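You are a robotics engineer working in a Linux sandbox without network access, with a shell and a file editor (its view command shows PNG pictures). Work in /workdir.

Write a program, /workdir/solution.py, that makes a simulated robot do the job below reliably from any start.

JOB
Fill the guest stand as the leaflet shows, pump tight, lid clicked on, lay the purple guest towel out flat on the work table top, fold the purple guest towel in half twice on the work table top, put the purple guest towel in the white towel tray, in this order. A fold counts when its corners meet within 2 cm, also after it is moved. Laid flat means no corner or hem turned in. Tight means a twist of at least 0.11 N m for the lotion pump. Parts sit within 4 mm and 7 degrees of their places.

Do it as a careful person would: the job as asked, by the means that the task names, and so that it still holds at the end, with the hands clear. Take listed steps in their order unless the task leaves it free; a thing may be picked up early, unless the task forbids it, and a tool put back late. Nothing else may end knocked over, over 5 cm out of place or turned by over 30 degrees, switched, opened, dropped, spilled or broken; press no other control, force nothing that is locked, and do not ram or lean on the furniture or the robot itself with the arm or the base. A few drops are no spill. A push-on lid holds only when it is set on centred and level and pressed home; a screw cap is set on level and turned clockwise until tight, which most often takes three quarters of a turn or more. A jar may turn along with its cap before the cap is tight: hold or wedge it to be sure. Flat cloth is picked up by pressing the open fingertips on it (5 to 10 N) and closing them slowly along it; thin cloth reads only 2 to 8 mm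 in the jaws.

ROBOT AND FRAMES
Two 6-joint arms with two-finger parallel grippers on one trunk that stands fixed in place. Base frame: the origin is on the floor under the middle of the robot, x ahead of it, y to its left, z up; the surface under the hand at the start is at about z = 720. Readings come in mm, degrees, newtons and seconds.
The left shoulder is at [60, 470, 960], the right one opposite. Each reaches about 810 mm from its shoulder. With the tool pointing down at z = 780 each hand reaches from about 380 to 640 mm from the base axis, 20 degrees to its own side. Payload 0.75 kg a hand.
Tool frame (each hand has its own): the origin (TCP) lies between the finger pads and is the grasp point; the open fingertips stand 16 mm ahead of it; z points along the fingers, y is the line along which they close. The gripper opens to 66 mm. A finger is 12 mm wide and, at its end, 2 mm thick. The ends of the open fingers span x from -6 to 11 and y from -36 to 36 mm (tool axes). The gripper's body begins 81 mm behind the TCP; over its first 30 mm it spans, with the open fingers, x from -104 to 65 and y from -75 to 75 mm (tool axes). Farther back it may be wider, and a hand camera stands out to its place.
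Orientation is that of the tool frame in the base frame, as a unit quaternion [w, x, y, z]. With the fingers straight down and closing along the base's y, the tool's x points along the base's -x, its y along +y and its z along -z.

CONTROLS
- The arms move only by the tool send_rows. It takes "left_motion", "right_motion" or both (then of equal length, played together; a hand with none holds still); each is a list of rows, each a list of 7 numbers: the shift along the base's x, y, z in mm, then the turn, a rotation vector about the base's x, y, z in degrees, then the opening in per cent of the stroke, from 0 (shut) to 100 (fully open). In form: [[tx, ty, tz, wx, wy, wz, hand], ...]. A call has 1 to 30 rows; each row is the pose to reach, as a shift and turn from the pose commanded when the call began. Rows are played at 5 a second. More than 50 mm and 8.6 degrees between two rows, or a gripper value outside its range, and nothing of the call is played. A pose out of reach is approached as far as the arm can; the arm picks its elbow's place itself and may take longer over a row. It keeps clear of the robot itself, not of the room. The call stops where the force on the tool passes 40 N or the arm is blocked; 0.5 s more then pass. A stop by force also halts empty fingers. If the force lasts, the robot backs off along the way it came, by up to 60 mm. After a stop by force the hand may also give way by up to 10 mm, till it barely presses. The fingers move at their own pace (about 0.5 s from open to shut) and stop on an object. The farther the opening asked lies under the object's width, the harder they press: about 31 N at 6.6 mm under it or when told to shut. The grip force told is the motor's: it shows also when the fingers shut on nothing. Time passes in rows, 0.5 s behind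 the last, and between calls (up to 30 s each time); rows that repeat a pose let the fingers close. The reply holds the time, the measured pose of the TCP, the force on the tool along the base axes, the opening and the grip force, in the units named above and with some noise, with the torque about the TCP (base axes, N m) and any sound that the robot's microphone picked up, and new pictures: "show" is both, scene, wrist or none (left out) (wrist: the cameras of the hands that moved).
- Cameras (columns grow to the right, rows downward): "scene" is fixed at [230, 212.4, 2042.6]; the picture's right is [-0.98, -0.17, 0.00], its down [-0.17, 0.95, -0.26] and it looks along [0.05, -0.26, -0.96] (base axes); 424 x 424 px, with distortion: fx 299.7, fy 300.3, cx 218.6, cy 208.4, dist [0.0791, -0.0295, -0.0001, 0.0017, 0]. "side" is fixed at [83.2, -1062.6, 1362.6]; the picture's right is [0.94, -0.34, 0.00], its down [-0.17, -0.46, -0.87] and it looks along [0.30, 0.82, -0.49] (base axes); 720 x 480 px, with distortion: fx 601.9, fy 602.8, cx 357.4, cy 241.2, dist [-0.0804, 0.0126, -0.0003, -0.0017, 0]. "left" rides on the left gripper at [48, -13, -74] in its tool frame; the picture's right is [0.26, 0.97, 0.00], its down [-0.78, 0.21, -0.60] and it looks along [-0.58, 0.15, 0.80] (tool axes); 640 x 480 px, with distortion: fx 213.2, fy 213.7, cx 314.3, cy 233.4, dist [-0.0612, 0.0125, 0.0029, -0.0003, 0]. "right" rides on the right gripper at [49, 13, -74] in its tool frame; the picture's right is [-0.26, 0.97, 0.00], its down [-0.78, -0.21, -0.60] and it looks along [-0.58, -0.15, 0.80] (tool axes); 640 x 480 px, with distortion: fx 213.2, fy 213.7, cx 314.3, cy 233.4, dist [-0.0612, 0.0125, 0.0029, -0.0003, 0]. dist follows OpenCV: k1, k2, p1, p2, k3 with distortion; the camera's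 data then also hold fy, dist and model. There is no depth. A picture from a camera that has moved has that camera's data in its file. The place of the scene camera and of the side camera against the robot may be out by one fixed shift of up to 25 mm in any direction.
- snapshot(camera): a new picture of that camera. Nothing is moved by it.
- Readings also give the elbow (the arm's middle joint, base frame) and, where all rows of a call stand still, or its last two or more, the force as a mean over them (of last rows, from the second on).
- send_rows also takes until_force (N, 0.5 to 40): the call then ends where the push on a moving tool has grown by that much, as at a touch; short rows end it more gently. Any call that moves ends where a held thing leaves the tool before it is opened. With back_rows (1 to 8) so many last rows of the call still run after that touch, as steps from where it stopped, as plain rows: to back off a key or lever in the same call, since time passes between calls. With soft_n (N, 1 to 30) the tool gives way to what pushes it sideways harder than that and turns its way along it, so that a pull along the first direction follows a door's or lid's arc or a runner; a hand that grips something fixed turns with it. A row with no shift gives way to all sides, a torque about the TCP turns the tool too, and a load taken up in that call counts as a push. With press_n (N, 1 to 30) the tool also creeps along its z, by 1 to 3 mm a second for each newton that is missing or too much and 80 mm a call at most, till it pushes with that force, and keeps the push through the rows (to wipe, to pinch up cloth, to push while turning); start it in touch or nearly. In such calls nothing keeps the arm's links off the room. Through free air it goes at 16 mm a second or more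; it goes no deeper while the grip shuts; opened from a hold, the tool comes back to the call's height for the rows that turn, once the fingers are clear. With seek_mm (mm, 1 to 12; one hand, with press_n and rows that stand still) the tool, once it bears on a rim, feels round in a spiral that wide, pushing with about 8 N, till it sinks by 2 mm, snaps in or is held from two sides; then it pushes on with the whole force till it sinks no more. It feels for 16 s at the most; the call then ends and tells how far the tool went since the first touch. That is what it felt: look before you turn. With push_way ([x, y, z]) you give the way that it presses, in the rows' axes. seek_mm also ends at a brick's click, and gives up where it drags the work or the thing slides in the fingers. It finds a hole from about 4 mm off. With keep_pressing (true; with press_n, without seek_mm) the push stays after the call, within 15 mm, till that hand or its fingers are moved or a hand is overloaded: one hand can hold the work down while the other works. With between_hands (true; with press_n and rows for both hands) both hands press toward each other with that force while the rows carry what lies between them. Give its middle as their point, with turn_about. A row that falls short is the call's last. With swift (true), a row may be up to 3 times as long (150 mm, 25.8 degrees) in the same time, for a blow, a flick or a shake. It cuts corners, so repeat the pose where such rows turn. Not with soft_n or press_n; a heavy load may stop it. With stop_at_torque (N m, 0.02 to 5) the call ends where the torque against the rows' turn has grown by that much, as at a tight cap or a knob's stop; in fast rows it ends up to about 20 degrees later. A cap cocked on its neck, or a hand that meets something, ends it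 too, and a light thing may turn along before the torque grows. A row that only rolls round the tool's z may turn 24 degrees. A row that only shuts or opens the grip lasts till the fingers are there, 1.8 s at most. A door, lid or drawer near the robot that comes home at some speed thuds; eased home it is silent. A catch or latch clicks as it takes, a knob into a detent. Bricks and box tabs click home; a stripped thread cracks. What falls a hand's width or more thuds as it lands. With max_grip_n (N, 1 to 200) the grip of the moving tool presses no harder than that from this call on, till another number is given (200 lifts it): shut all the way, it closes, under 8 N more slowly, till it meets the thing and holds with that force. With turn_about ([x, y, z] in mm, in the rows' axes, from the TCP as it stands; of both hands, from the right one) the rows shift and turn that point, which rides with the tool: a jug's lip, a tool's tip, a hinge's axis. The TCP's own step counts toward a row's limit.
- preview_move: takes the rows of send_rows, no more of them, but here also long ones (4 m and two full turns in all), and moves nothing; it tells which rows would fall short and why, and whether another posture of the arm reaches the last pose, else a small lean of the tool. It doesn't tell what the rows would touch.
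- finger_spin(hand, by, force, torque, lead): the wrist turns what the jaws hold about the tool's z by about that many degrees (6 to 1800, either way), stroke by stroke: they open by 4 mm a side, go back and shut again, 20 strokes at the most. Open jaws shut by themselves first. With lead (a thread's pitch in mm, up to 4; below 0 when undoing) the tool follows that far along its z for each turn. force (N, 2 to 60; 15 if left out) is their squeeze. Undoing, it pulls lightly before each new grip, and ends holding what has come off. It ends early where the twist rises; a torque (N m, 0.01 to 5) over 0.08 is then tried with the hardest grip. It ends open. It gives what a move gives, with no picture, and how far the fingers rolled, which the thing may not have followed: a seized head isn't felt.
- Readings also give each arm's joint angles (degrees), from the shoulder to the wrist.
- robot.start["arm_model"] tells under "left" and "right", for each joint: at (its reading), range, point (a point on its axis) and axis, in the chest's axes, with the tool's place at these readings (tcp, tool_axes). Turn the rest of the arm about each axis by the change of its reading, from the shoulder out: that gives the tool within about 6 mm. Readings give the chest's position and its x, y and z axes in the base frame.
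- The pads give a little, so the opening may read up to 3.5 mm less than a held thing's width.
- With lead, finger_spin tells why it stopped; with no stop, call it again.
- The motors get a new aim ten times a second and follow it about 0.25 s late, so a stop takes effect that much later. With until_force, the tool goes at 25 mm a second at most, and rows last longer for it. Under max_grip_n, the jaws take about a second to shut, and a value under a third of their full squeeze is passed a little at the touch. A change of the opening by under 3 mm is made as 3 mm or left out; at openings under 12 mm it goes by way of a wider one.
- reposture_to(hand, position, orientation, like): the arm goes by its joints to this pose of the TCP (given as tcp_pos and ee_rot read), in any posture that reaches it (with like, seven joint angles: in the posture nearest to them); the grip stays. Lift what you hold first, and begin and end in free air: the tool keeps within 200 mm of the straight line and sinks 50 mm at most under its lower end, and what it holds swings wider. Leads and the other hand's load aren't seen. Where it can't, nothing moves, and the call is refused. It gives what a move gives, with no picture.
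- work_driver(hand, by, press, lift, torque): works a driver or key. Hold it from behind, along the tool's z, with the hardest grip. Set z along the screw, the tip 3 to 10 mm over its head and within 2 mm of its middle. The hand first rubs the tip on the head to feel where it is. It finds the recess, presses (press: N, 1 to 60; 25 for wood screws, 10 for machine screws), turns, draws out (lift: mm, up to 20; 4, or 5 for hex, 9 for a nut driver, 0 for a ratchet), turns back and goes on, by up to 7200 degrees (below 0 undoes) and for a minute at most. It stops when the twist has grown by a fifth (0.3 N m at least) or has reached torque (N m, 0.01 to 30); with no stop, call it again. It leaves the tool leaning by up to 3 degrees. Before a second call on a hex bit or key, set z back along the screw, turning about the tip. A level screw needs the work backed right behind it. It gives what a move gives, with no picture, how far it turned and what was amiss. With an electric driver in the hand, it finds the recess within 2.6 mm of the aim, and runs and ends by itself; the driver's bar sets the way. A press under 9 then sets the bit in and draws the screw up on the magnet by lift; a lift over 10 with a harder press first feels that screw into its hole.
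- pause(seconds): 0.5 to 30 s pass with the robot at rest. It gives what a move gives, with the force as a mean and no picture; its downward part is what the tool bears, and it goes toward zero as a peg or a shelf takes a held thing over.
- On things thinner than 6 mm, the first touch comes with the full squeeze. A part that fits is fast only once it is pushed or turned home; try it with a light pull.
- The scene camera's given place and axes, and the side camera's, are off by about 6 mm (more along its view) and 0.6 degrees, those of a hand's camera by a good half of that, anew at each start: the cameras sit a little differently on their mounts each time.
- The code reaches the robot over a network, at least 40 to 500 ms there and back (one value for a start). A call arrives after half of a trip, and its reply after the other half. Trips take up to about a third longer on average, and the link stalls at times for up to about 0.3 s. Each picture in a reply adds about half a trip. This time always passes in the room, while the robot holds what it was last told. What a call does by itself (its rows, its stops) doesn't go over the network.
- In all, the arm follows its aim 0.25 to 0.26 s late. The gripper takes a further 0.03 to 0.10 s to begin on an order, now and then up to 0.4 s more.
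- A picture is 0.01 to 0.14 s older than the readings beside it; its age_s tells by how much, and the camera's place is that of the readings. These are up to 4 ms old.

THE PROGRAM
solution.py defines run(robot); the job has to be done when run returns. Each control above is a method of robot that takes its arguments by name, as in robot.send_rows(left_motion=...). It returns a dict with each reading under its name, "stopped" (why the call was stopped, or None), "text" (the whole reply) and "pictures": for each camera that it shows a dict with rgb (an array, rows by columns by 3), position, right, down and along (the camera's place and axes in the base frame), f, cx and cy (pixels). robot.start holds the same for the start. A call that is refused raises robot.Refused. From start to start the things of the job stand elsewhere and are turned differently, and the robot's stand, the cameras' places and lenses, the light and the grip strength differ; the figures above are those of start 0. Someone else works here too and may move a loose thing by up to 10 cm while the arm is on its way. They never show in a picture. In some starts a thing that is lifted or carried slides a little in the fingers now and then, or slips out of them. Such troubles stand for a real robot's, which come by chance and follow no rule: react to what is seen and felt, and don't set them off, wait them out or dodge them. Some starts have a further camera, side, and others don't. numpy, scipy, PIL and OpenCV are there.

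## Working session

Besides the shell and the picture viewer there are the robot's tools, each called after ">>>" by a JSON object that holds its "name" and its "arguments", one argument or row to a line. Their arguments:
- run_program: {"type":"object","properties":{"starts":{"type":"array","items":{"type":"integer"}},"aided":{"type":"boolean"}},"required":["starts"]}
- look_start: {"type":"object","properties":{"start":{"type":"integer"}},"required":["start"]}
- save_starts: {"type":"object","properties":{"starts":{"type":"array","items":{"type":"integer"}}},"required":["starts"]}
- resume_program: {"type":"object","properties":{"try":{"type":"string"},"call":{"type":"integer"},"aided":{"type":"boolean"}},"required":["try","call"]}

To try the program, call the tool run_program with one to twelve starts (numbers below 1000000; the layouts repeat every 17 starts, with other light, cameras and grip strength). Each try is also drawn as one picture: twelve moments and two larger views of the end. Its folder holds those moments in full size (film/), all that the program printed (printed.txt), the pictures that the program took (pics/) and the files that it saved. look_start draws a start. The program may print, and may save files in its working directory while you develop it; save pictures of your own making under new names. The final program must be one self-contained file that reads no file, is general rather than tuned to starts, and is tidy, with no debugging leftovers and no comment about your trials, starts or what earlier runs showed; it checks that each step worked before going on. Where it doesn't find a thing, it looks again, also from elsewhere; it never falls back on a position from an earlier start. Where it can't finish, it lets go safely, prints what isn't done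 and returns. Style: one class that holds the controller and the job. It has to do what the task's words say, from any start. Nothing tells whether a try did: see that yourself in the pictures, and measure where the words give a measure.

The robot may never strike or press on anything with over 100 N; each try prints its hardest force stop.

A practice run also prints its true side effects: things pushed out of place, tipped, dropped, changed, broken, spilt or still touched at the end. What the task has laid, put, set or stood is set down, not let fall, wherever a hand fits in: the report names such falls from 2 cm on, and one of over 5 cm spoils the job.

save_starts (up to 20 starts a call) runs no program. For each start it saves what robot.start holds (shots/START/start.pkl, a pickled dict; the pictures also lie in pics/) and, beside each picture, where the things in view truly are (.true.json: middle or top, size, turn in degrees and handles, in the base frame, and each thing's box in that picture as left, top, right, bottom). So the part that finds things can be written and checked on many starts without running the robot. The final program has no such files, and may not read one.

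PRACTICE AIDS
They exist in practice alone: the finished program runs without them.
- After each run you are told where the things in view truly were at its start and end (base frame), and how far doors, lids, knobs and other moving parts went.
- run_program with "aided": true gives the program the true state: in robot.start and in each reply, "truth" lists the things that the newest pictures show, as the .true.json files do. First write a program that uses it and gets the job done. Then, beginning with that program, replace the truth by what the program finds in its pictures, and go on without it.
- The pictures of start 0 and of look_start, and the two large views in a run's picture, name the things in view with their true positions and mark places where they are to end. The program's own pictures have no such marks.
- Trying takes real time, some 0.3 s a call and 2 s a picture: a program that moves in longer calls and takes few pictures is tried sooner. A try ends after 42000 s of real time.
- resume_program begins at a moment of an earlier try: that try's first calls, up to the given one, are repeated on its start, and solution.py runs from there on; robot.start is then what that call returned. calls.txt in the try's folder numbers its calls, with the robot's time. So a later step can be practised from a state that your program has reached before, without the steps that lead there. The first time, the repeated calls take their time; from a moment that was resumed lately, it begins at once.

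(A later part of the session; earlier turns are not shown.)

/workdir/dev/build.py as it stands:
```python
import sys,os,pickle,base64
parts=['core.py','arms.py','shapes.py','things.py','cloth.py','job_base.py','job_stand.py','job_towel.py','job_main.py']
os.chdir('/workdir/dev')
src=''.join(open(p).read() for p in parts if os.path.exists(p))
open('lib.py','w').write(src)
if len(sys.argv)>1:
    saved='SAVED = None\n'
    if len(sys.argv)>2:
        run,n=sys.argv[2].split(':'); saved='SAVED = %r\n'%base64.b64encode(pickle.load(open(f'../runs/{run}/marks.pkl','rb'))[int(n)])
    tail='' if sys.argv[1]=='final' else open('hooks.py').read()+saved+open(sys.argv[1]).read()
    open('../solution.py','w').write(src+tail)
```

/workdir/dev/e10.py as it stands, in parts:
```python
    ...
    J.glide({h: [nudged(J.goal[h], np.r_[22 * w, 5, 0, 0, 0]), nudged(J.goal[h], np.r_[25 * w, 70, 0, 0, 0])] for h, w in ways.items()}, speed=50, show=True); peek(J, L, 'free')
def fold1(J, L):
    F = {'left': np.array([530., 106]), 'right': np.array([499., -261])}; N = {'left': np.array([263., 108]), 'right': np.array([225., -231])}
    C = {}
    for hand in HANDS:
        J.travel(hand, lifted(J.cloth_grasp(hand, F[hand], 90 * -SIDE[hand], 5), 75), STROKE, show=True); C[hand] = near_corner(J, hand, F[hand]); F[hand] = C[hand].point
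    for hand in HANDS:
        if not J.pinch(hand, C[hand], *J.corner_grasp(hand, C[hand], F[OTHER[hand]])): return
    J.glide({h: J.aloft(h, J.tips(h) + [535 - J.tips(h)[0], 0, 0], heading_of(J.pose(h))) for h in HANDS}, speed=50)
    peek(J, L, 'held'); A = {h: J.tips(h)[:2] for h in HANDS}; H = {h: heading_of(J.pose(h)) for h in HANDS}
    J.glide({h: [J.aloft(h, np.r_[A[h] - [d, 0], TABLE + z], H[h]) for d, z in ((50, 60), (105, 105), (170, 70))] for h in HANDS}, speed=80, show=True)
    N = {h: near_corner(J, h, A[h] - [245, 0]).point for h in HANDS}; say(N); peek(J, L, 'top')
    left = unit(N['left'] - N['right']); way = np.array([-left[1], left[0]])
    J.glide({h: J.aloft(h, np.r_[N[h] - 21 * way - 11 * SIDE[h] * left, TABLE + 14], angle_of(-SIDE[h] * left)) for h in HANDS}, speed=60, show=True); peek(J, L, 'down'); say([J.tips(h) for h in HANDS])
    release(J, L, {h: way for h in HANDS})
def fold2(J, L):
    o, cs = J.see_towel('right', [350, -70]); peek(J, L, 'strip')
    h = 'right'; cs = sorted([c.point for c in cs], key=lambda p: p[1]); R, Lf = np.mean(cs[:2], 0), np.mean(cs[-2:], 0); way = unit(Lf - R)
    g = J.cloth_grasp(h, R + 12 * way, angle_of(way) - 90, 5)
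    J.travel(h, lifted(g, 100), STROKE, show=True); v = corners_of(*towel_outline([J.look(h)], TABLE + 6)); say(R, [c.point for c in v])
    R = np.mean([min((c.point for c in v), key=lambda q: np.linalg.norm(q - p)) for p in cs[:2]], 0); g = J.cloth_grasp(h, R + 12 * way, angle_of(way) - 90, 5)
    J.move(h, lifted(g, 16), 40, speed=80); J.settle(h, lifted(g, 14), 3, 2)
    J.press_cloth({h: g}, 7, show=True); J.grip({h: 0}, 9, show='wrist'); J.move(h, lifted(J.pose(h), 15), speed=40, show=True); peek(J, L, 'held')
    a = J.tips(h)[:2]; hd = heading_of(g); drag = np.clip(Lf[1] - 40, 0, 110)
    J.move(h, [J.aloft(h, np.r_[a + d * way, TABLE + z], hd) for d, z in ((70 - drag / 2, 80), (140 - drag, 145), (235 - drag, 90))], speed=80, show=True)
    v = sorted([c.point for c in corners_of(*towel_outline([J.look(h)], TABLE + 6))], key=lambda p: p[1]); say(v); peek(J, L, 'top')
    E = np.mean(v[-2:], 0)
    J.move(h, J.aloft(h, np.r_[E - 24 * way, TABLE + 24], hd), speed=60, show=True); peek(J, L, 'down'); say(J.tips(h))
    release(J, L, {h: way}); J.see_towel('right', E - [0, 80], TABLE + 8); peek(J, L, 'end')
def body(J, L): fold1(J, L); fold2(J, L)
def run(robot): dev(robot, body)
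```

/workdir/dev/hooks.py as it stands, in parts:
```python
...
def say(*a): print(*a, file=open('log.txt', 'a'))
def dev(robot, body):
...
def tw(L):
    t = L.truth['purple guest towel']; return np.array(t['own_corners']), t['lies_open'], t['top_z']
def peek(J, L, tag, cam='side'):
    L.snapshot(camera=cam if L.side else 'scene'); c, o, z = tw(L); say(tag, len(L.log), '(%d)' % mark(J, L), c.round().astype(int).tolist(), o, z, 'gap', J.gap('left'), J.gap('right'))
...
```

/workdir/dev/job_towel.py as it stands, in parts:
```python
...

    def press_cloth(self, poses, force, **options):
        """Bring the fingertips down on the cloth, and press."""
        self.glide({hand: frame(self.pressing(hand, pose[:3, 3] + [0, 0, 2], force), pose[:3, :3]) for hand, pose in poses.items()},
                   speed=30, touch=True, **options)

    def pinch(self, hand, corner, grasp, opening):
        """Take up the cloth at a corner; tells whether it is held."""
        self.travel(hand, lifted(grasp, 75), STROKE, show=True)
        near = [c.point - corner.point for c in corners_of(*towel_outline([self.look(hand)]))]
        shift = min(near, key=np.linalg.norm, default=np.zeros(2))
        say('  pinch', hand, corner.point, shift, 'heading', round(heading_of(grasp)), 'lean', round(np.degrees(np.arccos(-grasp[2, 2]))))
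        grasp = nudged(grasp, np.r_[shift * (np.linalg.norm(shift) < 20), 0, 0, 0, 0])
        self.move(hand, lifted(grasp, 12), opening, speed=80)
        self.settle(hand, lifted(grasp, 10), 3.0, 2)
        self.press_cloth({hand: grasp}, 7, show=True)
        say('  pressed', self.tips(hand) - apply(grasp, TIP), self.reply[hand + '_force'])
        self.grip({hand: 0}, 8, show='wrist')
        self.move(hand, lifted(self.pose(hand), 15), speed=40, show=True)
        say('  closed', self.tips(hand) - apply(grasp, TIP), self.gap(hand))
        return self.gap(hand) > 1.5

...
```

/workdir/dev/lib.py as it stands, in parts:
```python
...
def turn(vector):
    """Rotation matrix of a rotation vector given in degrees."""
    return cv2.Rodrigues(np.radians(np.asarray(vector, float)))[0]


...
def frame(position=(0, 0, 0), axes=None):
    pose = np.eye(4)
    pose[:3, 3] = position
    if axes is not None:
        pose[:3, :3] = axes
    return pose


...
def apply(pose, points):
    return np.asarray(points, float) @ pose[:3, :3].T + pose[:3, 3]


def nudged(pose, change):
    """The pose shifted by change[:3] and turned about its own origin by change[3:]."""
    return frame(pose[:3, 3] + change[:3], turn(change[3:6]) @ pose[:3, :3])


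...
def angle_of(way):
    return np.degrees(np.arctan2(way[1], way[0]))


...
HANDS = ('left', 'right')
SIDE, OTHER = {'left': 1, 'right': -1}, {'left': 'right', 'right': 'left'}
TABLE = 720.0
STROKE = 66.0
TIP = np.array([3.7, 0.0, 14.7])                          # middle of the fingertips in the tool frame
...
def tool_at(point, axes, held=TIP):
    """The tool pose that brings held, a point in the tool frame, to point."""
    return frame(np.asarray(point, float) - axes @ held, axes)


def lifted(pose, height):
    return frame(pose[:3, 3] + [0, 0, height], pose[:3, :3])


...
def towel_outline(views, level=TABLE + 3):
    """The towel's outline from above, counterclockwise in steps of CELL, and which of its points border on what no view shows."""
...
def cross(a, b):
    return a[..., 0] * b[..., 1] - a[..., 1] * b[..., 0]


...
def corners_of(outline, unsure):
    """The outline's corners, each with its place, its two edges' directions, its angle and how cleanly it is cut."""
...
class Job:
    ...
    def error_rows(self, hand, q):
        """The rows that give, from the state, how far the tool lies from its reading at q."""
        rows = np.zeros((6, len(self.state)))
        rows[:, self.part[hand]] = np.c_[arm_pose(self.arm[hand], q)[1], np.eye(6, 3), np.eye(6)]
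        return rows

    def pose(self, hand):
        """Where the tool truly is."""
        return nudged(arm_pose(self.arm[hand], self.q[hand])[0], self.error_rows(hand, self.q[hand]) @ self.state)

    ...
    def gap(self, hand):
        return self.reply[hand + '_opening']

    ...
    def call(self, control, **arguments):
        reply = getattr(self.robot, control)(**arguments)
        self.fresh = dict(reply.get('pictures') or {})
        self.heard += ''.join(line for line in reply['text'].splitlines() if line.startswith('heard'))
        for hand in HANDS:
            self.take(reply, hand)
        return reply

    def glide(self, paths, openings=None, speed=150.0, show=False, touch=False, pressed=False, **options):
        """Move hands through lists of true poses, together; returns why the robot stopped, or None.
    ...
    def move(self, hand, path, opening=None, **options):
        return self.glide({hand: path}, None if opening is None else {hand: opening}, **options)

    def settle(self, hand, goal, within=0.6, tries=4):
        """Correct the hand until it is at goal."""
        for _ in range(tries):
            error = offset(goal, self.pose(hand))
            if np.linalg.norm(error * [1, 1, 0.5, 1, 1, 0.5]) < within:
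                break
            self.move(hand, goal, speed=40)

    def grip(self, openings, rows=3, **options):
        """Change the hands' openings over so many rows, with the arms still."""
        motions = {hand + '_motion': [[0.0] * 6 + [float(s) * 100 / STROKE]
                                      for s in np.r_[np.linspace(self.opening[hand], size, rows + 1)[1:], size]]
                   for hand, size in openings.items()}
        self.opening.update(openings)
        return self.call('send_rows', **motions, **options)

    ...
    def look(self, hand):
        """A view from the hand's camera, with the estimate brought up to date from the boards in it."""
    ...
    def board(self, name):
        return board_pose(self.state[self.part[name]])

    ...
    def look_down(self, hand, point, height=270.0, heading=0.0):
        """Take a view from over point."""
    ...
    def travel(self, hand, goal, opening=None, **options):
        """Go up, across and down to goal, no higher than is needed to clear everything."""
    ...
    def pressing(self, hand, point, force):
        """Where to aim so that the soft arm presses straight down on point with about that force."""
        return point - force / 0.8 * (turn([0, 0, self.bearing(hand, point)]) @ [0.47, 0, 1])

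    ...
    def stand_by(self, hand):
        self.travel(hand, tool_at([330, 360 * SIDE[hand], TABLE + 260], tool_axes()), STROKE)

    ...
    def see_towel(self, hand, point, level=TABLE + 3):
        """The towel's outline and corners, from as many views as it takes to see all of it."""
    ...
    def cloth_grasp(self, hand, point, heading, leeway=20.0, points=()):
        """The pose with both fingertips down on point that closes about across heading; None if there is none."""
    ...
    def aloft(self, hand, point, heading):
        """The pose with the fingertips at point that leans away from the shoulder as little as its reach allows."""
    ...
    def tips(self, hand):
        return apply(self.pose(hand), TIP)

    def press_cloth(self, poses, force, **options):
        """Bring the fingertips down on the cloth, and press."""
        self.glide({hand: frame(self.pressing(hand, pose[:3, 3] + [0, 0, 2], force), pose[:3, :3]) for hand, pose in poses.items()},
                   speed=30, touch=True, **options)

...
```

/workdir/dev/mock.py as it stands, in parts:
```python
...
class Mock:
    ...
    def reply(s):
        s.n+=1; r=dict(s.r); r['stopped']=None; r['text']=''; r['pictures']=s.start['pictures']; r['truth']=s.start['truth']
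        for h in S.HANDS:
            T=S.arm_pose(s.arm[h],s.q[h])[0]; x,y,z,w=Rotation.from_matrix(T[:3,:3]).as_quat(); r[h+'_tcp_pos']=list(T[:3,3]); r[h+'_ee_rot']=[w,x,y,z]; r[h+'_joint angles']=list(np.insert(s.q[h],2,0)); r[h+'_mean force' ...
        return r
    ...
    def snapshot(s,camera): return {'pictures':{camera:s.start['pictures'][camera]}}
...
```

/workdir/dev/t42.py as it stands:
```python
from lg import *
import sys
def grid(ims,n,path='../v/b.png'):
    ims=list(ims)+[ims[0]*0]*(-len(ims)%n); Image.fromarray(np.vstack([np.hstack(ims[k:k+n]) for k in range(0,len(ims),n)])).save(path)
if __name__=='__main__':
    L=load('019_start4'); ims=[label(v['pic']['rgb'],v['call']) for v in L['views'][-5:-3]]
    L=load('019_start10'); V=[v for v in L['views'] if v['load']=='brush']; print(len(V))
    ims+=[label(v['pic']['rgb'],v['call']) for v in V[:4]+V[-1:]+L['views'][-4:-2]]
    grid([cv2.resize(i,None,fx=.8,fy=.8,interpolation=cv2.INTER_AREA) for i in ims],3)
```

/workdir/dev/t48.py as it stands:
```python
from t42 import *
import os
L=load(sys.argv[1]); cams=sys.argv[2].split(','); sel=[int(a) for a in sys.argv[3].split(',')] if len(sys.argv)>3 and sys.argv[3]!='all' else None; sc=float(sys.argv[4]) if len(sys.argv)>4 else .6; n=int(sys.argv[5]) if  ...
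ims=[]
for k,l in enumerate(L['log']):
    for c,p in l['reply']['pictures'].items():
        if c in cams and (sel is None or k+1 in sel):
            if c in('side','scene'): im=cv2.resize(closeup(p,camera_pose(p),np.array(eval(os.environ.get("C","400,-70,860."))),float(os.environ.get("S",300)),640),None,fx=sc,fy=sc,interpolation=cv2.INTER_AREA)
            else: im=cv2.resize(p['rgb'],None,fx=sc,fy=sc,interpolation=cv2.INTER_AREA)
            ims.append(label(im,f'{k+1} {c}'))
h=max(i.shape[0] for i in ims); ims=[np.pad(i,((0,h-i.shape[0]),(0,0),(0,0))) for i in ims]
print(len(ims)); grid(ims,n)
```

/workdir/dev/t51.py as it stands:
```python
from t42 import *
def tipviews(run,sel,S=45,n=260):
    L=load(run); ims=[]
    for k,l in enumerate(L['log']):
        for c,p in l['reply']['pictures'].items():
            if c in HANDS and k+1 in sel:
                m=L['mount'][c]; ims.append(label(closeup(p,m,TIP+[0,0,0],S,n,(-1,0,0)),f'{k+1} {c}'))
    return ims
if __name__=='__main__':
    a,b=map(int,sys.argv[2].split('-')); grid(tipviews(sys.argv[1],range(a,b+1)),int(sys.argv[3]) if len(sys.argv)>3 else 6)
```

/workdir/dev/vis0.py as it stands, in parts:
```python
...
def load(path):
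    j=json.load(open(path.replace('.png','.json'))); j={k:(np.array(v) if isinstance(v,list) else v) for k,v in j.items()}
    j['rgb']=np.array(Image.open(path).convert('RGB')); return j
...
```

```bash
cd /workdir/dev; R=$(ls ../runs | tail -1); echo $R; cat ../runs/$R/log.txt;  C=340,-60,790. S=190 python t48.py $R side all .4 5
```

```text
030_start0
  pinch left [531.  107.2] [ 0.3 -0.1] heading -95 lean 8
  pressed [ 1.9 -0.1  4. ] [1.0, -1.7, 3.6]
  closed [ 4.  -2.  23.4] 0.0
outline 0.99 [([227, -235], 85, 3), ([503, -259], 91, 3), ([539, 97], 83, 5), ([271, 114], 95, 2)]
strip 11 (95) [[538, 105, 723], [506, -246, 723], [230, -226, 723], [269, 122, 726]] 0.99 727.0 gap 65.8 65.8
[ 365.1 -246.8] [array([ 500.8, -252. ])]
held 17 (101) [[544, 94, 723], [507, -229, 737], [232, -228, 723], [269, 122, 726]] 0.99 750.0 gap 65.8 4.6
[array([ 531.2, -136.4]), array([544.9,  87.3])]
top 19 (103) [[544, 95, 723], [524, -59, 810], [344, -213, 723], [269, 118, 726]] 0.74 823.0 gap 65.8 4.4
down 21 (105) [[544, 95, 723], [538, -39, 741], [346, -211, 723], [269, 118, 726]] 0.74 754.0 gap 65.8 4.4
[534.6 -46.9 743.3]
open 23 (107) [[544, 95, 723], [542, -33, 741], [346, -211, 723], [269, 118, 726]] 0.75 753.0 gap 65.8 32.4
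free 25 (109) [[544, 95, 723], [539, -17, 756], [347, -211, 723], [269, 118, 726]] 0.74 756.0 gap 65.8 32.4
outline 0.72 [([345, -218], 87, 4), ([527, -132], 89, 4), ([543, 85], 93, 3), ([271, 112], 93, 4)]
end 32 (116) [[544, 95, 723], [539, -17, 756], [347, -211, 723], [269, 118, 726]] 0.74 756.0 gap 65.8 65.8
7
```

```bash
cd /workdir/dev; cat > e7.py <<'E'
def body(J, L):
    t = J.board('white tray')[:2, 3]
    for d, hgt, hd in (([0, 40], 230, -90), ([-60, -40], 200, 30), ([40, -130], 200, -90), ([-100, -130], 220, -80)):
        b = J.state.copy(); J.look_down('left', t + d, hgt, hd); r = J.error_rows('left', J.q['left']); say('cal', r @ (J.state - b), np.sqrt(np.diag(r @ J.cov @ r.T)))
    P = [{'left': np.array([530., 106]), 'right': np.array([499., -261])}, {'left': np.array([275., 112]), 'right': np.array([245., -231])}]
    V = [(t, f) for f in (7, 12) for t in (3, 3, 0, 0, 6, 6, -3, -3)]
    for k, (tilt, force) in enumerate(V):
        G = {}; Q = P[k % 2]
        J.glide({h: J.aloft(h, np.r_[Q[h] + [10, 0], TABLE + 80], 90 * -SIDE[h]) for h in HANDS}, {h: STROKE for h in HANDS}, show=True)
        for hand in HANDS:
            c = min(corners_of(*towel_outline([J.look(hand)])), key=lambda c: np.linalg.norm(c.point - Q[hand])); Q[hand] = c.point
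            along, across = sorted(c.edges, key=lambda e: -abs(e[1]))
            g = J.cloth_grasp(hand, c.point + 11 * along + 12 * across, angle_of(along), 5)
            G[hand] = tool_at(apply(g, TIP), turn(-tilt * np.cross([0, 0, 1], np.r_[across, 0])) @ g[:3, :3])
        J.glide({h: lifted(G[h], 10) for h in HANDS}, {h: 40 for h in HANDS}, speed=80)
        J.press_cloth(G, force); f = [J.reply[h + '_force'][2] for h in HANDS]; e = [(J.tips(h) - apply(G[h], TIP)).round(1).tolist() for h in HANDS]
        tl = [round(float(np.degrees(J.pose(h)[2, 1] - G[h][2, 1])), 1) for h in HANDS]
        J.grip({h: 0 for h in HANDS}, 9); J.grip({h: 0 for h in HANDS}, 1, show='wrist')
        J.glide({h: lifted(G[h], 28) for h in HANDS}, speed=50, show=True); g = [J.gap(h) for h in HANDS]; ix = [[0, 1], [3, 2]][k % 2]
        up = (tw(L)[0][ix] - [J.tips(h) for h in HANDS]).round().astype(int).tolist()
        J.glide({h: lifted(G[h], 8) for h in HANDS}, speed=50); J.grip({h: 34 for h in HANDS}, 3)
        J.glide({h: lifted(G[h], 75) for h in HANDS}, {h: STROKE for h in HANDS})
        say('far near'.split()[k % 2], tilt, force, len(L.log), 'GAP', g, 'force', f, e, tl, up, tw(L)[1])
def run(robot): dev(robot, body)
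E
python build.py e7.py 026_start0:84
```

```text
(no output)
```

>>> {"name": "resume_program", "arguments": {
  "try": "026_start0",
  "call": 84,
  "aided": true
}}

```text
start 0: the program ran to its end; ended at 635 s after 148 calls; force stops 4, the hardest at 51 N; side effects: none; picture: runs/031_start0/film.png
truly, at the start (base frame, mm): guest stand middle [510.0, -390.0, 745.0], turned -90.0 degrees; round soap dish middle [369.0, -325.0, 739.0], turned -94.0 degrees; round rose soap middle [304.0, -321.0, 736.0], turned -94.0 degrees; tooth mug middle [365.0, -398.0, 763.0], turned -94.0 degrees; guest toothbrush middle [263.0, -408.0, 736.0], turned -4.0 degrees; lotion flask middle [301.0, -378.0, 763.0], turned -94.0 degrees; cotton wool pot middle [302.0, -439.0, 745.0], turned -94.0 degrees; lotion pump middle [351.0, -479.0, 759.0], turned -94.0 degrees; wooden pot lid middle [478.0, -442.0, 756.0], turned -90.0 degrees; purple guest towel middle [426.0, -70.0, 739.0], its own corners [[344.0, 19.0, 724.0], [419.0, -93.0, 723.0], [344.0, -180.0, 723.0], [556.0, -42.0, 723.0]], 30% lying open; work table top top [600.0, -38.0, 720.0], turned -90.0 degrees; guest towel tray top [456.0, 278.0, 725.0], turned -85.0 degrees; toiletries tray middle [317.0, -397.0, 745.0], turned -94.0 degrees; white towel tray middle [456.0, 278.0, 735.0], turned -85.0 degrees
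truly, at the end (base frame, mm): guest stand middle [510.0, -390.0, 745.0], turned -90.0 degrees; round soap dish middle [369.0, -325.0, 739.0], turned -94.0 degrees; round rose soap middle [304.0, -321.0, 736.0], turned -94.0 degrees; tooth mug middle [365.0, -398.0, 763.0], turned -94.0 degrees; guest toothbrush middle [263.0, -408.0, 736.0], turned -4.0 degrees; lotion flask middle [301.0, -378.0, 763.0], turned -94.0 degrees; cotton wool pot middle [302.0, -439.0, 745.0], turned -94.0 degrees; lotion pump middle [351.0, -479.0, 759.0], turned -94.0 degrees; wooden pot lid middle [478.0, -442.0, 756.0], turned -90.0 degrees; purple guest towel middle [463.0, -81.0, 723.0], its own corners [[593.0, 93.0, 723.0], [602.0, -260.0, 723.0], [331.0, -256.0, 732.0], [326.0, 97.0, 730.0]], 100% lying open; work table top top [600.0, -38.0, 720.0], turned -90.0 degrees; guest towel tray top [456.0, 278.0, 725.0], turned -85.0 degrees; toiletries tray middle [317.0, -397.0, 745.0], turned -94.0 degrees; white towel tray middle [456.0, 278.0, 735.0], turned -85.0 degrees
```

```bash
cd /workdir/dev; R=$(ls ../runs | tail -1); echo $R; cat ../runs/$R/log.txt
```

```text
031_start0
cal [ 0.3  2.1  0.2  0.2  0.2 -0.3] [3.6 2.6 0.4 0.2 0.2 0.5]
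cal [ 0.1  0.3 -0.3 -0.  -0.3  0.1] [3.5 2.6 0.3 0.2 0.1 0.5]
cal [-0.2 -0.1 -0.3 -0.1  0.  -0.1] [2.9 2.6 0.6 0.3 0.3 0.5]
cal [ 0.4 -0.5 -0.2 -0.   0.1 -0.1] [2.8 2.6 0.8 0.2 0.2 0.5]
far 3 7 13 GAP [0.0, 5.1] force [2.0, 9.0] [[1.0, -1.2, 3.8], [-1.3, 0.2, 0.1]] [0.8, -0.4] [[10, 2, -45], [3, 4, -2]] 1.0
near 3 7 22 GAP [3.7, 0.0] force [4.7, 7.0] [[0.7, 0.5, -0.2], [-2.8, -7.5, -0.1]] [0.6, 0.1] [[0, -4, 7], [-11, 3, -27]] 0.97
far 0 7 31 GAP [3.9, 4.1] force [6.0, 10.5] [[1.0, -1.7, 2.3], [-1.6, -0.3, 0.8]] [0.7, -0.1] [[1, 1, -3], [5, 1, -3]] 0.98
near 0 7 40 GAP [3.9, 2.1] force [13.8, 20.8] [[0.6, -0.4, 0.5], [-1.4, -1.7, 0.1]] [0.8, -0.3] [[1, -4, 5], [2, 2, 14]] 0.99
far 6 7 49 GAP [3.9, 3.9] force [9.3, 9.1] [[-0.6, 0.3, 2.6], [-1.2, 0.8, -0.3]] [0.4, -0.5] [[1, 1, -4], [4, 2, -1]] 1.0
near 6 7 58 GAP [2.5, 2.3] force [5.7, 7.1] [[-0.5, 2.2, 0.6], [-6.0, -5.5, -0.4]] [0.1, 0.4] [[-1, -3, 14], [0, 3, 13]] 1.0
far -3 7 67 GAP [4.6, 3.9] force [9.7, 10.5] [[2.4, -1.5, 4.6], [0.2, 0.5, 2.0]] [0.8, -0.6] [[1, -1, -5], [3, 1, -2]] 0.99
near -3 7 76 GAP [3.0, 3.0] force [14.2, 19.1] [[0.6, 0.4, 1.6], [-1.4, -1.8, 0.6]] [0.6, -0.4] [[2, -1, 17], [4, 0, 13]] 1.0
far 3 12 85 GAP [3.7, 3.9] force [9.5, 14.8] [[-0.2, -1.2, 3.0], [-2.3, 1.5, -0.6]] [0.6, -0.9] [[0, 4, -3], [2, 1, 0]] 0.99
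near 3 12 94 GAP [3.7, 3.5] force [6.0, 7.9] [[0.1, 0.0, -0.1], [-3.5, -3.1, -1.1]] [0.9, -0.4] [[0, -2, 21], [2, 2, 14]] 1.0
far 0 12 103 GAP [4.1, 3.9] force [10.1, 14.6] [[2.9, -1.0, 4.8], [0.1, -0.4, 0.7]] [0.5, -1.2] [[1, -6, -6], [3, 4, -2]] 0.98
near 0 12 112 GAP [3.2, 2.5] force [17.7, 27.2] [[1.5, -1.7, 0.3], [-0.1, 0.1, -1.1]] [1.2, -1.2] [[1, 4, 15], [3, 1, 14]] 0.99
far 6 12 121 GAP [3.9, 4.6] force [13.0, 5.8] [[-0.7, 0.1, 4.3], [2.9, 0.3, -0.7]] [0.7, -2.3] [[0, 1, -5], [4, 3, -2]] 0.98
near 6 12 130 GAP [2.3, 2.1] force [5.0, 10.5] [[-1.6, 5.0, 0.7], [-12.4, -10.5, -0.8]] [0.7, 0.7] [[-1, -5, 14], [1, 9, 11]] 1.0
far -3 12 139 GAP [0.0, 3.0] force [10.2, 8.7] [[3.2, -0.6, 6.3], [2.1, 2.1, 2.0]] [0.5, -1.8] [[27, -2, -29], [4, 0, -3]] 1.0
near -3 12 148 GAP [2.5, 3.5] force [19.0, 26.8] [[0.1, 1.8, 1.7], [-3.7, -3.0, 0.1]] [0.8, -0.6] [[2, -3, 15], [4, 3, 0]] 1.0
```

```bash
cd /workdir/dev; cat > stops.py <<'E'
import pickle,sys,numpy as np
for run in sys.argv[1:]:
    L=pickle.load(open(f'../runs/{run}/log.pkl','rb'))
    for k,l in enumerate(L['log']):
        r=l['reply']
        if r.get('stopped') and 'torque' not in r['stopped']: print(run,k+1,r['stopped'][:170],[ (np.round(r[h+'_tcp_pos']).tolist(),r[h+'_force']) for h in('left','right') if h+'_motion' in l['args']])
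E
python stops.py 031_start0
```

```text
031_start0 8 stopped in row 4 (right hand): the held thing left the tool; the commanded pose is now the measured one [([519.0, 90.0, 741.0], [-3.4, 2.8, -0.1]), ([491.0, -238.0, 741.0], [-4.2, -1.5, 5.1])]
031_start0 16 stopped in row 6 (right hand): the force on the tool passed its limit at 51 N (the readings are from after the stop); the commanded pose is now the measured one [([271.0, 97.0, 738.0], [-0.6, -0.6, 4.7]), ([268.0, -243.0, 742.0], [-1.2, -1.1, 7.0])]
031_start0 52 stopped in row 7 (right hand): the force on the tool passed its limit at 45 N (the readings are from after the stop); the commanded pose is now the measured one [([297.0, 101.0, 738.0], [-0.9, 0.8, 5.7]), ([284.0, -239.0, 739.0], [-1.5, -2.0, 7.1])]
031_start0 88 stopped in row 8 (right hand): the force on the tool passed its limit at 51 N (the readings are from after the stop); the commanded pose is now the measured one [([327.0, 90.0, 738.0], [-1.8, 2.6, 6.0]), ([311.0, -239.0, 739.0], [-2.0, -2.5, 7.9])]
031_start0 107 stopped in row 4 (left hand): the held thing left the tool; the commanded pose is now the measured one [([336.0, 87.0, 739.0], [0.8, -0.3, 4.7]), ([331.0, -240.0, 740.0], [1.4, 0.7, 5.8])]
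031_start0 124 stopped in row 8 (right hand): the force on the tool passed its limit at 50 N (the readings are from after the stop); the commanded pose is now the measured one [([337.0, 87.0, 738.0], [-0.6, 1.1, 5.0]), ([335.0, -261.0, 738.0], [-2.1, -0.9, 10.5])]
```

```bash
cd /workdir/dev
python - <<'E'
s=open('job_towel.py').read()
a=s.index("    def press_cloth"); b=s.index("    def pinch")
s=s[:a]+'''    def press_cloth(self, hand, pose, force):
        """Bring the fingertips down on the cloth and press; the farther the arm reaches, the softer it is."""
        reach = np.linalg.norm(pose[:2, 3] - self.arm[hand]['points'][0][:2])
        aim = self.pressing(hand, pose[:3, 3] + [0, 0, 2], force * (reach / 480) ** 1.5)
        self.move(hand, frame(aim, pose[:3, :3]), speed=20, touch=True)

'''+s[b:]
s=s.replace("self.press_cloth({hand: grasp}, 7, show=True)","self.press_cloth(hand, grasp, 10)")
open('job_towel.py','w').write(s)
E
sed -i 's/J.press_cloth({h: g}, 7, show=True)/J.press_cloth(h, g, 9)/; s/def body(J, L): fold1(J, L); fold2(J, L)/def body(J, L): fold1(J, L); fold2(J, L)/; s/F\[OTHER\[hand\]\])): return/F[OTHER[hand]])): raise Trouble/' e10.py
python build.py e10.py 026_start0:84
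```

```text
(no output)
```

>>> {"name": "resume_program", "arguments": {
  "try": "026_start0",
  "call": 84,
  "aided": true
}}

```text
start 0: the program ran to its end; ended at 300 s after 44 calls; force stops 0; side effects: none; picture: runs/032_start0/film.png
truly, at the start (base frame, mm): guest stand middle [510.0, -390.0, 745.0], turned -90.0 degrees; round soap dish middle [369.0, -325.0, 739.0], turned -94.0 degrees; round rose soap middle [304.0, -321.0, 736.0], turned -94.0 degrees; tooth mug middle [365.0, -398.0, 763.0], turned -94.0 degrees; guest toothbrush middle [263.0, -408.0, 736.0], turned -4.0 degrees; lotion flask middle [301.0, -378.0, 763.0], turned -94.0 degrees; cotton wool pot middle [302.0, -439.0, 745.0], turned -94.0 degrees; lotion pump middle [351.0, -479.0, 759.0], turned -94.0 degrees; wooden pot lid middle [478.0, -442.0, 756.0], turned -90.0 degrees; purple guest towel middle [426.0, -70.0, 739.0], its own corners [[344.0, 19.0, 724.0], [419.0, -93.0, 723.0], [344.0, -180.0, 723.0], [556.0, -42.0, 723.0]], 30% lying open; work table top top [600.0, -38.0, 720.0], turned -90.0 degrees; guest towel tray top [456.0, 278.0, 725.0], turned -85.0 degrees; toiletries tray middle [317.0, -397.0, 745.0], turned -94.0 degrees; white towel tray middle [456.0, 278.0, 735.0], turned -85.0 degrees
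truly, at the end (base frame, mm): guest stand middle [510.0, -390.0, 745.0], turned -90.0 degrees; round soap dish middle [369.0, -325.0, 739.0], turned -94.0 degrees; round rose soap middle [304.0, -321.0, 736.0], turned -94.0 degrees; tooth mug middle [365.0, -398.0, 763.0], turned -94.0 degrees; guest toothbrush middle [263.0, -408.0, 736.0], turned -4.0 degrees; lotion flask middle [301.0, -378.0, 763.0], turned -94.0 degrees; cotton wool pot middle [302.0, -439.0, 745.0], turned -94.0 degrees; lotion pump middle [351.0, -479.0, 759.0], turned -94.0 degrees; wooden pot lid middle [478.0, -442.0, 756.0], turned -90.0 degrees; purple guest towel middle [337.0, -30.0, 730.0], its own corners [[281.0, 104.0, 739.0], [294.0, 34.0, 759.0], [247.0, -172.0, 730.0], [288.0, 112.0, 727.0]], 40% lying open; work table top top [600.0, -38.0, 720.0], turned -90.0 degrees; guest towel tray top [456.0, 278.0, 725.0], turned -85.0 degrees; white towel tray middle [456.0, 278.0, 735.0], turned -85.0 degrees; toiletries tray middle [317.0, -397.0, 745.0], turned -94.0 degrees
```

```bash
cd /workdir/dev; R=$(ls ../runs | tail -1); echo $R; cat ../runs/$R/log.txt;  C=340,-60,790. S=190 python t48.py $R side all .4 5
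```

```text
032_start0
  pinch left [530.9 107. ] [ 0.2 -0.2] heading -95 lean 8
  pressed [ 2.5 -1.2  3.8] [-6.9, 4.5, 12.4]
  closed [ 3.7 -4.9 18. ] 5.1
  pinch right [ 499.4 -261.5] [0.8 0.3] heading 82 lean 0
  pressed [-0.2 -1.2  1.1] [-2.5, -1.6, 14.8]
  closed [-1.4  3.2 15.6] 3.9
held 14 (98) [[538, 94, 736], [537, -244, 736], [281, -248, 723], [297, 108, 726]] 0.95 751.0 gap 4.8 3.9
{'left': array([293.3, 116.8]), 'right': array([ 278.5, -254.3])}
top 16 (100) [[369, 90, 791], [368, -245, 788], [281, -248, 723], [297, 108, 726]] 0.53 806.0 gap 4.8 3.9
down 18 (102) [[316, 101, 727], [302, -247, 731], [279, -245, 723], [290, 108, 727]] 0.51 744.0 gap 4.8 3.9
[array([314.2, 103.4, 729.8]), array([ 297.8, -244.8,  732.9])]
open 20 (104) [[288, 100, 746], [284, -249, 742], [279, -244, 723], [289, 108, 727]] 0.52 746.0 gap 32.0 32.2
free 22 (106) [[281, 100, 739], [284, -249, 742], [279, -244, 723], [289, 108, 727]] 0.52 742.0 gap 32.0 32.2
outline 0.51 [([275, -269], 84, 3), ([410, -269], 85, 5), ([418, 104], 79, 4), ([281, 97], 99, 2)]
strip 26 (110) [[281, 100, 739], [284, -249, 742], [279, -244, 723], [289, 108, 727]] 0.52 742.0 gap 64.2 66.0
[ 342.5 -269. ] [array([ 276. , -261.7]), array([ 413.5, -260. ])]
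held 32 (116) [[280, 95, 738], [292, -255, 746], [283, -252, 723], [288, 104, 727]] 0.51 750.0 gap 64.2 4.4
[array([ 263.4, -226. ]), array([ 245.4, -187.9]), array([427.4, 108.6])]
top 34 (118) [[280, 95, 738], [303, -93, 815], [250, -177, 725], [288, 104, 727]] 0.41 819.0 gap 64.2 2.8
down 36 (120) [[280, 95, 738], [284, -62, 752], [247, -181, 725], [288, 104, 727]] 0.41 763.0 gap 64.2 2.8
[336.9 -62.4 744.8]
open 38 (122) [[280, 94, 739], [280, -57, 753], [247, -184, 729], [288, 102, 727]] 0.4 764.0 gap 64.2 32.4
free 40 (124) [[281, 104, 739], [294, 34, 759], [247, -172, 730], [288, 112, 727]] 0.4 763.0 gap 64.2 32.2
outline 0.38 [([417, 108], 79, 4), ([281, 97], 97, 3), ([243, -186], 89, 5)]
end 44 (128) [[281, 104, 739], [294, 34, 759], [247, -172, 730], [288, 112, 727]] 0.4 763.0 gap 64.2 66.0
12
```

View /workdir/v/b.png

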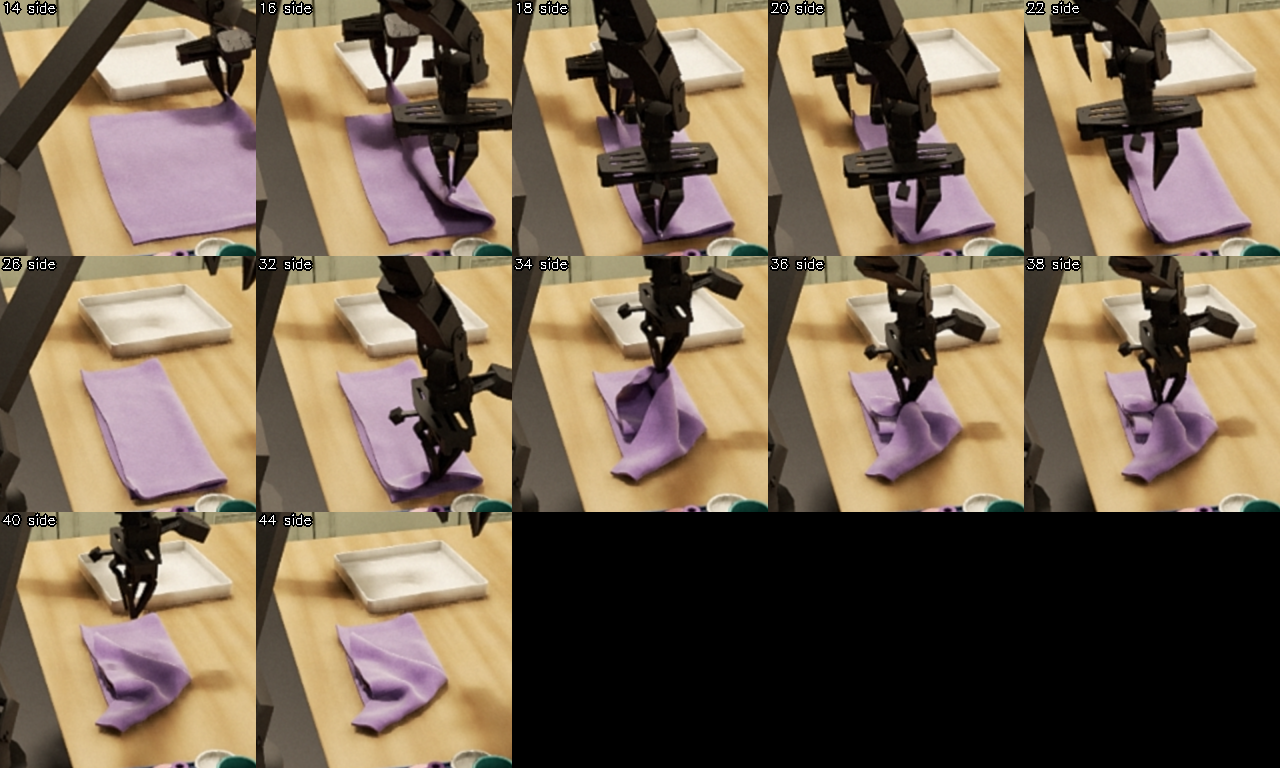

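```bash
cd /workdir/dev; cat > e11.py <<'E'
def body(J, L):
    for h, k, wait in (('right', 1, 0), ('left', 0, 6)):
        for rep in range(2):
            c = tw(L)[0][k]; p = np.r_[c[:2] + [2, -SIDE[h] * 7 + (-7 if h == 'right' else 2)], TABLE + 6]
            g = J.aloft(h, p, 90 * -SIDE[h]); J.travel(h, lifted(g, 40), 0 if rep == 0 else 12); J.press_cloth(h, g, 3)
            if wait: J.call('pause', seconds=wait)
            L.snapshot(camera=h); peek(J, L, 'pat'); J.move(h, lifted(g, 50), show=True); J.call('pause', seconds=2); peek(J, L, 'up')
    J.stand_by('left')
    h = 'right'; way = np.array([0., 1]); R = np.array([345., -256])
    g = J.cloth_grasp(h, R + 17 * way, 0, 5); J.travel(h, lifted(g, 30), 54); J.settle(h, lifted(g, 20), 3, 2)
    J.press_cloth(h, g, 9); L.snapshot(camera=h); J.grip({h: 27}, 6, show='wrist'); J.grip({h: 0}, 6, show='wrist'); J.move(h, lifted(J.pose(h), 25), speed=40, show=True); peek(J, L, 'held')
    a = J.tips(h)[:2]; drag = 60
    J.move(h, [J.aloft(h, np.r_[a + d * way, TABLE + z], 0) for d, z in ((70 - drag / 2, 80), (140 - drag, 135), (225 - drag, 90))], speed=80, show=True); peek(J, L, 'top')
def run(robot): dev(robot, body)
E
python build.py e11.py 032_start0:110
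```

```text
(no output)
```

>>> {"name": "resume_program", "arguments": {
  "try": "032_start0",
  "call": 110,
  "aided": true
}}

```text
start 0: the program ran to its end; ended at 349 s after 41 calls; force stops 0; side effects: guest towel purple is still touched; picture: runs/033_start0/film.png
truly, at the start (base frame, mm): guest stand middle [510.0, -390.0, 745.0], turned -90.0 degrees; round soap dish middle [369.0, -325.0, 739.0], turned -94.0 degrees; round rose soap middle [304.0, -321.0, 736.0], turned -94.0 degrees; tooth mug middle [365.0, -398.0, 763.0], turned -94.0 degrees; guest toothbrush middle [263.0, -408.0, 736.0], turned -4.0 degrees; lotion flask middle [301.0, -378.0, 763.0], turned -94.0 degrees; cotton wool pot middle [302.0, -439.0, 745.0], turned -94.0 degrees; lotion pump middle [351.0, -479.0, 759.0], turned -94.0 degrees; wooden pot lid middle [478.0, -442.0, 756.0], turned -90.0 degrees; purple guest towel middle [426.0, -70.0, 739.0], its own corners [[344.0, 19.0, 724.0], [419.0, -93.0, 723.0], [344.0, -180.0, 723.0], [556.0, -42.0, 723.0]], 30% lying open; work table top top [600.0, -38.0, 720.0], turned -90.0 degrees; guest towel tray top [456.0, 278.0, 725.0], turned -85.0 degrees; toiletries tray middle [317.0, -397.0, 745.0], turned -94.0 degrees; white towel tray middle [456.0, 278.0, 735.0], turned -85.0 degrees
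truly, at the end (base frame, mm): guest stand middle [510.0, -390.0, 745.0], turned -90.0 degrees; round soap dish middle [369.0, -325.0, 739.0], turned -94.0 degrees; round rose soap middle [304.0, -321.0, 736.0], turned -94.0 degrees; tooth mug middle [365.0, -398.0, 763.0], turned -94.0 degrees; guest toothbrush middle [263.0, -408.0, 736.0], turned -4.0 degrees; lotion flask middle [301.0, -378.0, 763.0], turned -94.0 degrees; cotton wool pot middle [302.0, -439.0, 745.0], turned -94.0 degrees; lotion pump middle [351.0, -479.0, 759.0], turned -94.0 degrees; wooden pot lid middle [478.0, -442.0, 756.0], turned -90.0 degrees; purple guest towel middle [346.0, -40.0, 749.0], its own corners [[279.0, 83.0, 733.0], [285.0, -80.0, 820.0], [286.0, -78.0, 811.0], [288.0, 92.0, 726.0]], 31% lying open; work table top top [600.0, -38.0, 720.0], turned -90.0 degrees; guest towel tray top [456.0, 278.0, 725.0], turned -85.0 degrees; white towel tray middle [456.0, 278.0, 735.0], turned -85.0 degrees; toiletries tray middle [317.0, -397.0, 745.0], turned -94.0 degrees
```

```bash
cd /workdir/dev; R=$(ls ../runs | tail -1); echo $R; cat ../runs/$R/log.txt; sed -i 's/def tipviews(run,sel,S=45,n=260)/def tipviews(run,sel,S=float(os.environ.get("S",45)),n=int(os.environ.get("N",200)))/; 1a import os' t51.py; S=55 python t51.py $R 1-60 7
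```

```text
033_start0
pat 4 (114) [[281, 100, 739], [279, -250, 724], [281, -244, 721], [289, 108, 727]] 0.51 739.0 gap 64.2 0.0
up 7 (117) [[281, 100, 739], [281, -250, 738], [280, -244, 723], [289, 108, 727]] 0.52 739.0 gap 64.2 0.0
pat 11 (121) [[281, 100, 739], [280, -250, 724], [280, -245, 721], [289, 108, 727]] 0.52 739.0 gap 64.2 11.7
up 14 (124) [[281, 100, 739], [280, -250, 737], [280, -244, 723], [289, 108, 727]] 0.52 739.0 gap 64.2 12.0
pat 19 (129) [[279, 100, 721], [280, -250, 737], [280, -244, 723], [289, 108, 725]] 0.52 739.0 gap 0.0 12.0
up 22 (132) [[279, 101, 733], [280, -250, 737], [280, -244, 723], [289, 109, 727]] 0.52 739.0 gap 0.0 12.0
pat 27 (137) [[280, 97, 722], [280, -250, 737], [280, -244, 723], [288, 107, 722]] 0.51 739.0 gap 12.0 12.0
up 30 (140) [[279, 99, 733], [280, -250, 737], [280, -244, 723], [288, 108, 726]] 0.52 739.0 gap 12.2 12.0
held 39 (149) [[279, 83, 733], [293, -260, 754], [293, -257, 745], [288, 92, 726]] 0.48 772.0 gap 66.0 7.8
top 41 (151) [[279, 83, 733], [285, -80, 820], [286, -78, 811], [288, 92, 726]] 0.31 832.0 gap 66.0 7.8
```

View /workdir/v/b.png

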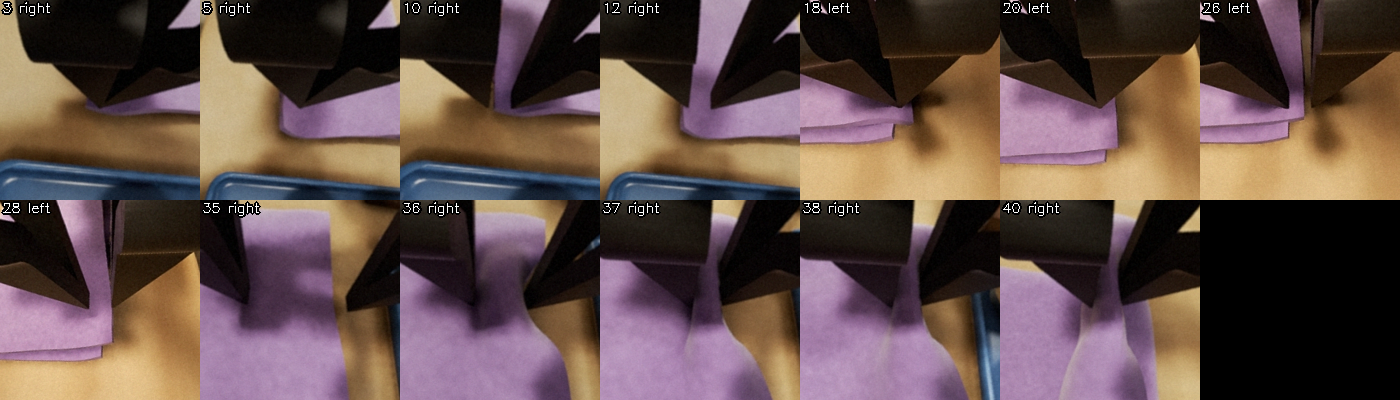

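```bash
cd /workdir/dev
python - <<'E'
s=open('e10.py').read()
open('e12.py','w').write(s[:s.index('def fold1')]+'''def body(J, L):
    h = 'right'; way = np.array([0., 1])
    v = sorted([c.point for c in corners_of(*towel_outline([J.look(h)], TABLE + 8))], key=lambda p: p[1]); say(v, J.tips(h))
    E = np.array([347., 88])
    J.move(h, J.aloft(h, np.r_[E - 32 * way, TABLE + 26], 0), speed=60, show=True); peek(J, L, 'down'); say(J.tips(h))
    J.move(h, nudged(J.goal[h], np.r_[17 * way, 0, 0, 0, 0]), 42, speed=20, show=True); peek(J, L, 'open')
    J.move(h, nudged(J.goal[h], np.r_[30 * way, 6, 0, 0, 0]), speed=40, show=True); peek(J, L, 'swept')
    J.move(h, lifted(J.goal[h], 70), show=True); peek(J, L, 'free')
    J.see_towel('right', E - [0, 80], TABLE + 12); peek(J, L, 'end')
def run(robot): dev(robot, body)
''')
E
python build.py e12.py 033_start0:151
```

```text
(no output)
```

>>> {"name": "resume_program", "arguments": {
  "try": "033_start0",
  "call": 151,
  "aided": true
}}

```text
start 0: the program ran to its end; ended at 363 s after 12 calls; force stops 0; side effects: none; picture: runs/034_start0/film.png
truly, at the start (base frame, mm): guest stand middle [510.0, -390.0, 745.0], turned -90.0 degrees; round soap dish middle [369.0, -325.0, 739.0], turned -94.0 degrees; round rose soap middle [304.0, -321.0, 736.0], turned -94.0 degrees; tooth mug middle [365.0, -398.0, 763.0], turned -94.0 degrees; guest toothbrush middle [263.0, -408.0, 736.0], turned -4.0 degrees; lotion flask middle [301.0, -378.0, 763.0], turned -94.0 degrees; cotton wool pot middle [302.0, -439.0, 745.0], turned -94.0 degrees; lotion pump middle [351.0, -479.0, 759.0], turned -94.0 degrees; wooden pot lid middle [478.0, -442.0, 756.0], turned -90.0 degrees; purple guest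 towel middle [426.0, -70.0, 739.0], its own corners [[344.0, 19.0, 724.0], [419.0, -93.0, 723.0], [344.0, -180.0, 723.0], [556.0, -42.0, 723.0]], 30% lying open; work table top top [600.0, -38.0, 720.0], turned -90.0 degrees; guest towel tray top [456.0, 278.0, 725.0], turned -85.0 degrees; toiletries tray middle [317.0, -397.0, 745.0], turned -94.0 degrees; white towel tray middle [456.0, 278.0, 735.0], turned -85.0 degrees
truly, at the end (base frame, mm): guest stand middle [510.0, -390.0, 745.0], turned -90.0 degrees; round soap dish middle [369.0, -325.0, 739.0], turned -94.0 degrees; round rose soap middle [304.0, -321.0, 736.0], turned -94.0 degrees; tooth mug middle [365.0, -398.0, 763.0], turned -94.0 degrees; guest toothbrush middle [263.0, -408.0, 736.0], turned -4.0 degrees; lotion flask middle [301.0, -378.0, 763.0], turned -94.0 degrees; cotton wool pot middle [302.0, -439.0, 745.0], turned -94.0 degrees; lotion pump middle [351.0, -479.0, 759.0], turned -94.0 degrees; wooden pot lid middle [478.0, -442.0, 756.0], turned -90.0 degrees; purple guest towel middle [342.0, 26.0, 733.0], its own corners [[276.0, 99.0, 728.0], [276.0, 121.0, 729.0], [273.0, 104.0, 744.0], [286.0, 107.0, 726.0]], 28% lying open; work table top top [600.0, -38.0, 720.0], turned -90.0 degrees; guest towel tray top [456.0, 278.0, 725.0], turned -85.0 degrees; white towel tray middle [456.0, 278.0, 735.0], turned -85.0 degrees
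```

```bash
cd /workdir/dev; R=$(ls ../runs | tail -1); echo $R; cat ../runs/$R/log.txt;  C=340,10,760. S=120 python t48.py $R side all .45 5; cp ../v/b.png ../v/a.png;  S=70 N=280 python t51.py $R 1-10 5; python -c "
from PIL import Image; a,b=Image.open('../v/a.png'),Image.open('../v/b.png'); c=Image.new('RGB',(max(a.width,b.width),a.height+b.height)); c.paste(a); c.paste(b,(0,a.height)); c.save('../v/b.png')"
```

```text
034_start0
[array([427.3,  80.5])] [350.9 -76.4 811.9]
down 3 (154) [[280, 101, 731], [282, 52, 764], [284, 49, 753], [290, 110, 726]] 0.26 767.0 gap 66.0 7.8
[348.3  58.  747.7]
open 5 (156) [[281, 103, 729], [285, 119, 755], [280, 103, 753], [291, 111, 726]] 0.26 764.0 gap 66.0 42.1
swept 7 (158) [[281, 110, 729], [284, 130, 747], [279, 113, 749], [291, 118, 726]] 0.26 761.0 gap 66.0 42.1
free 9 (160) [[280, 108, 729], [283, 128, 744], [278, 112, 746], [290, 116, 726]] 0.27 758.0 gap 66.0 41.9
outline 0.27 [([271, -71], 87, 5), ([413, -63], 90, 3), ([410, 111], 101, 3), ([273, 119], 98, 5)]
end 12 (163) [[276, 99, 728], [276, 121, 729], [273, 104, 744], [286, 107, 726]] 0.28 756.0 gap 66.0 63.7
5
```

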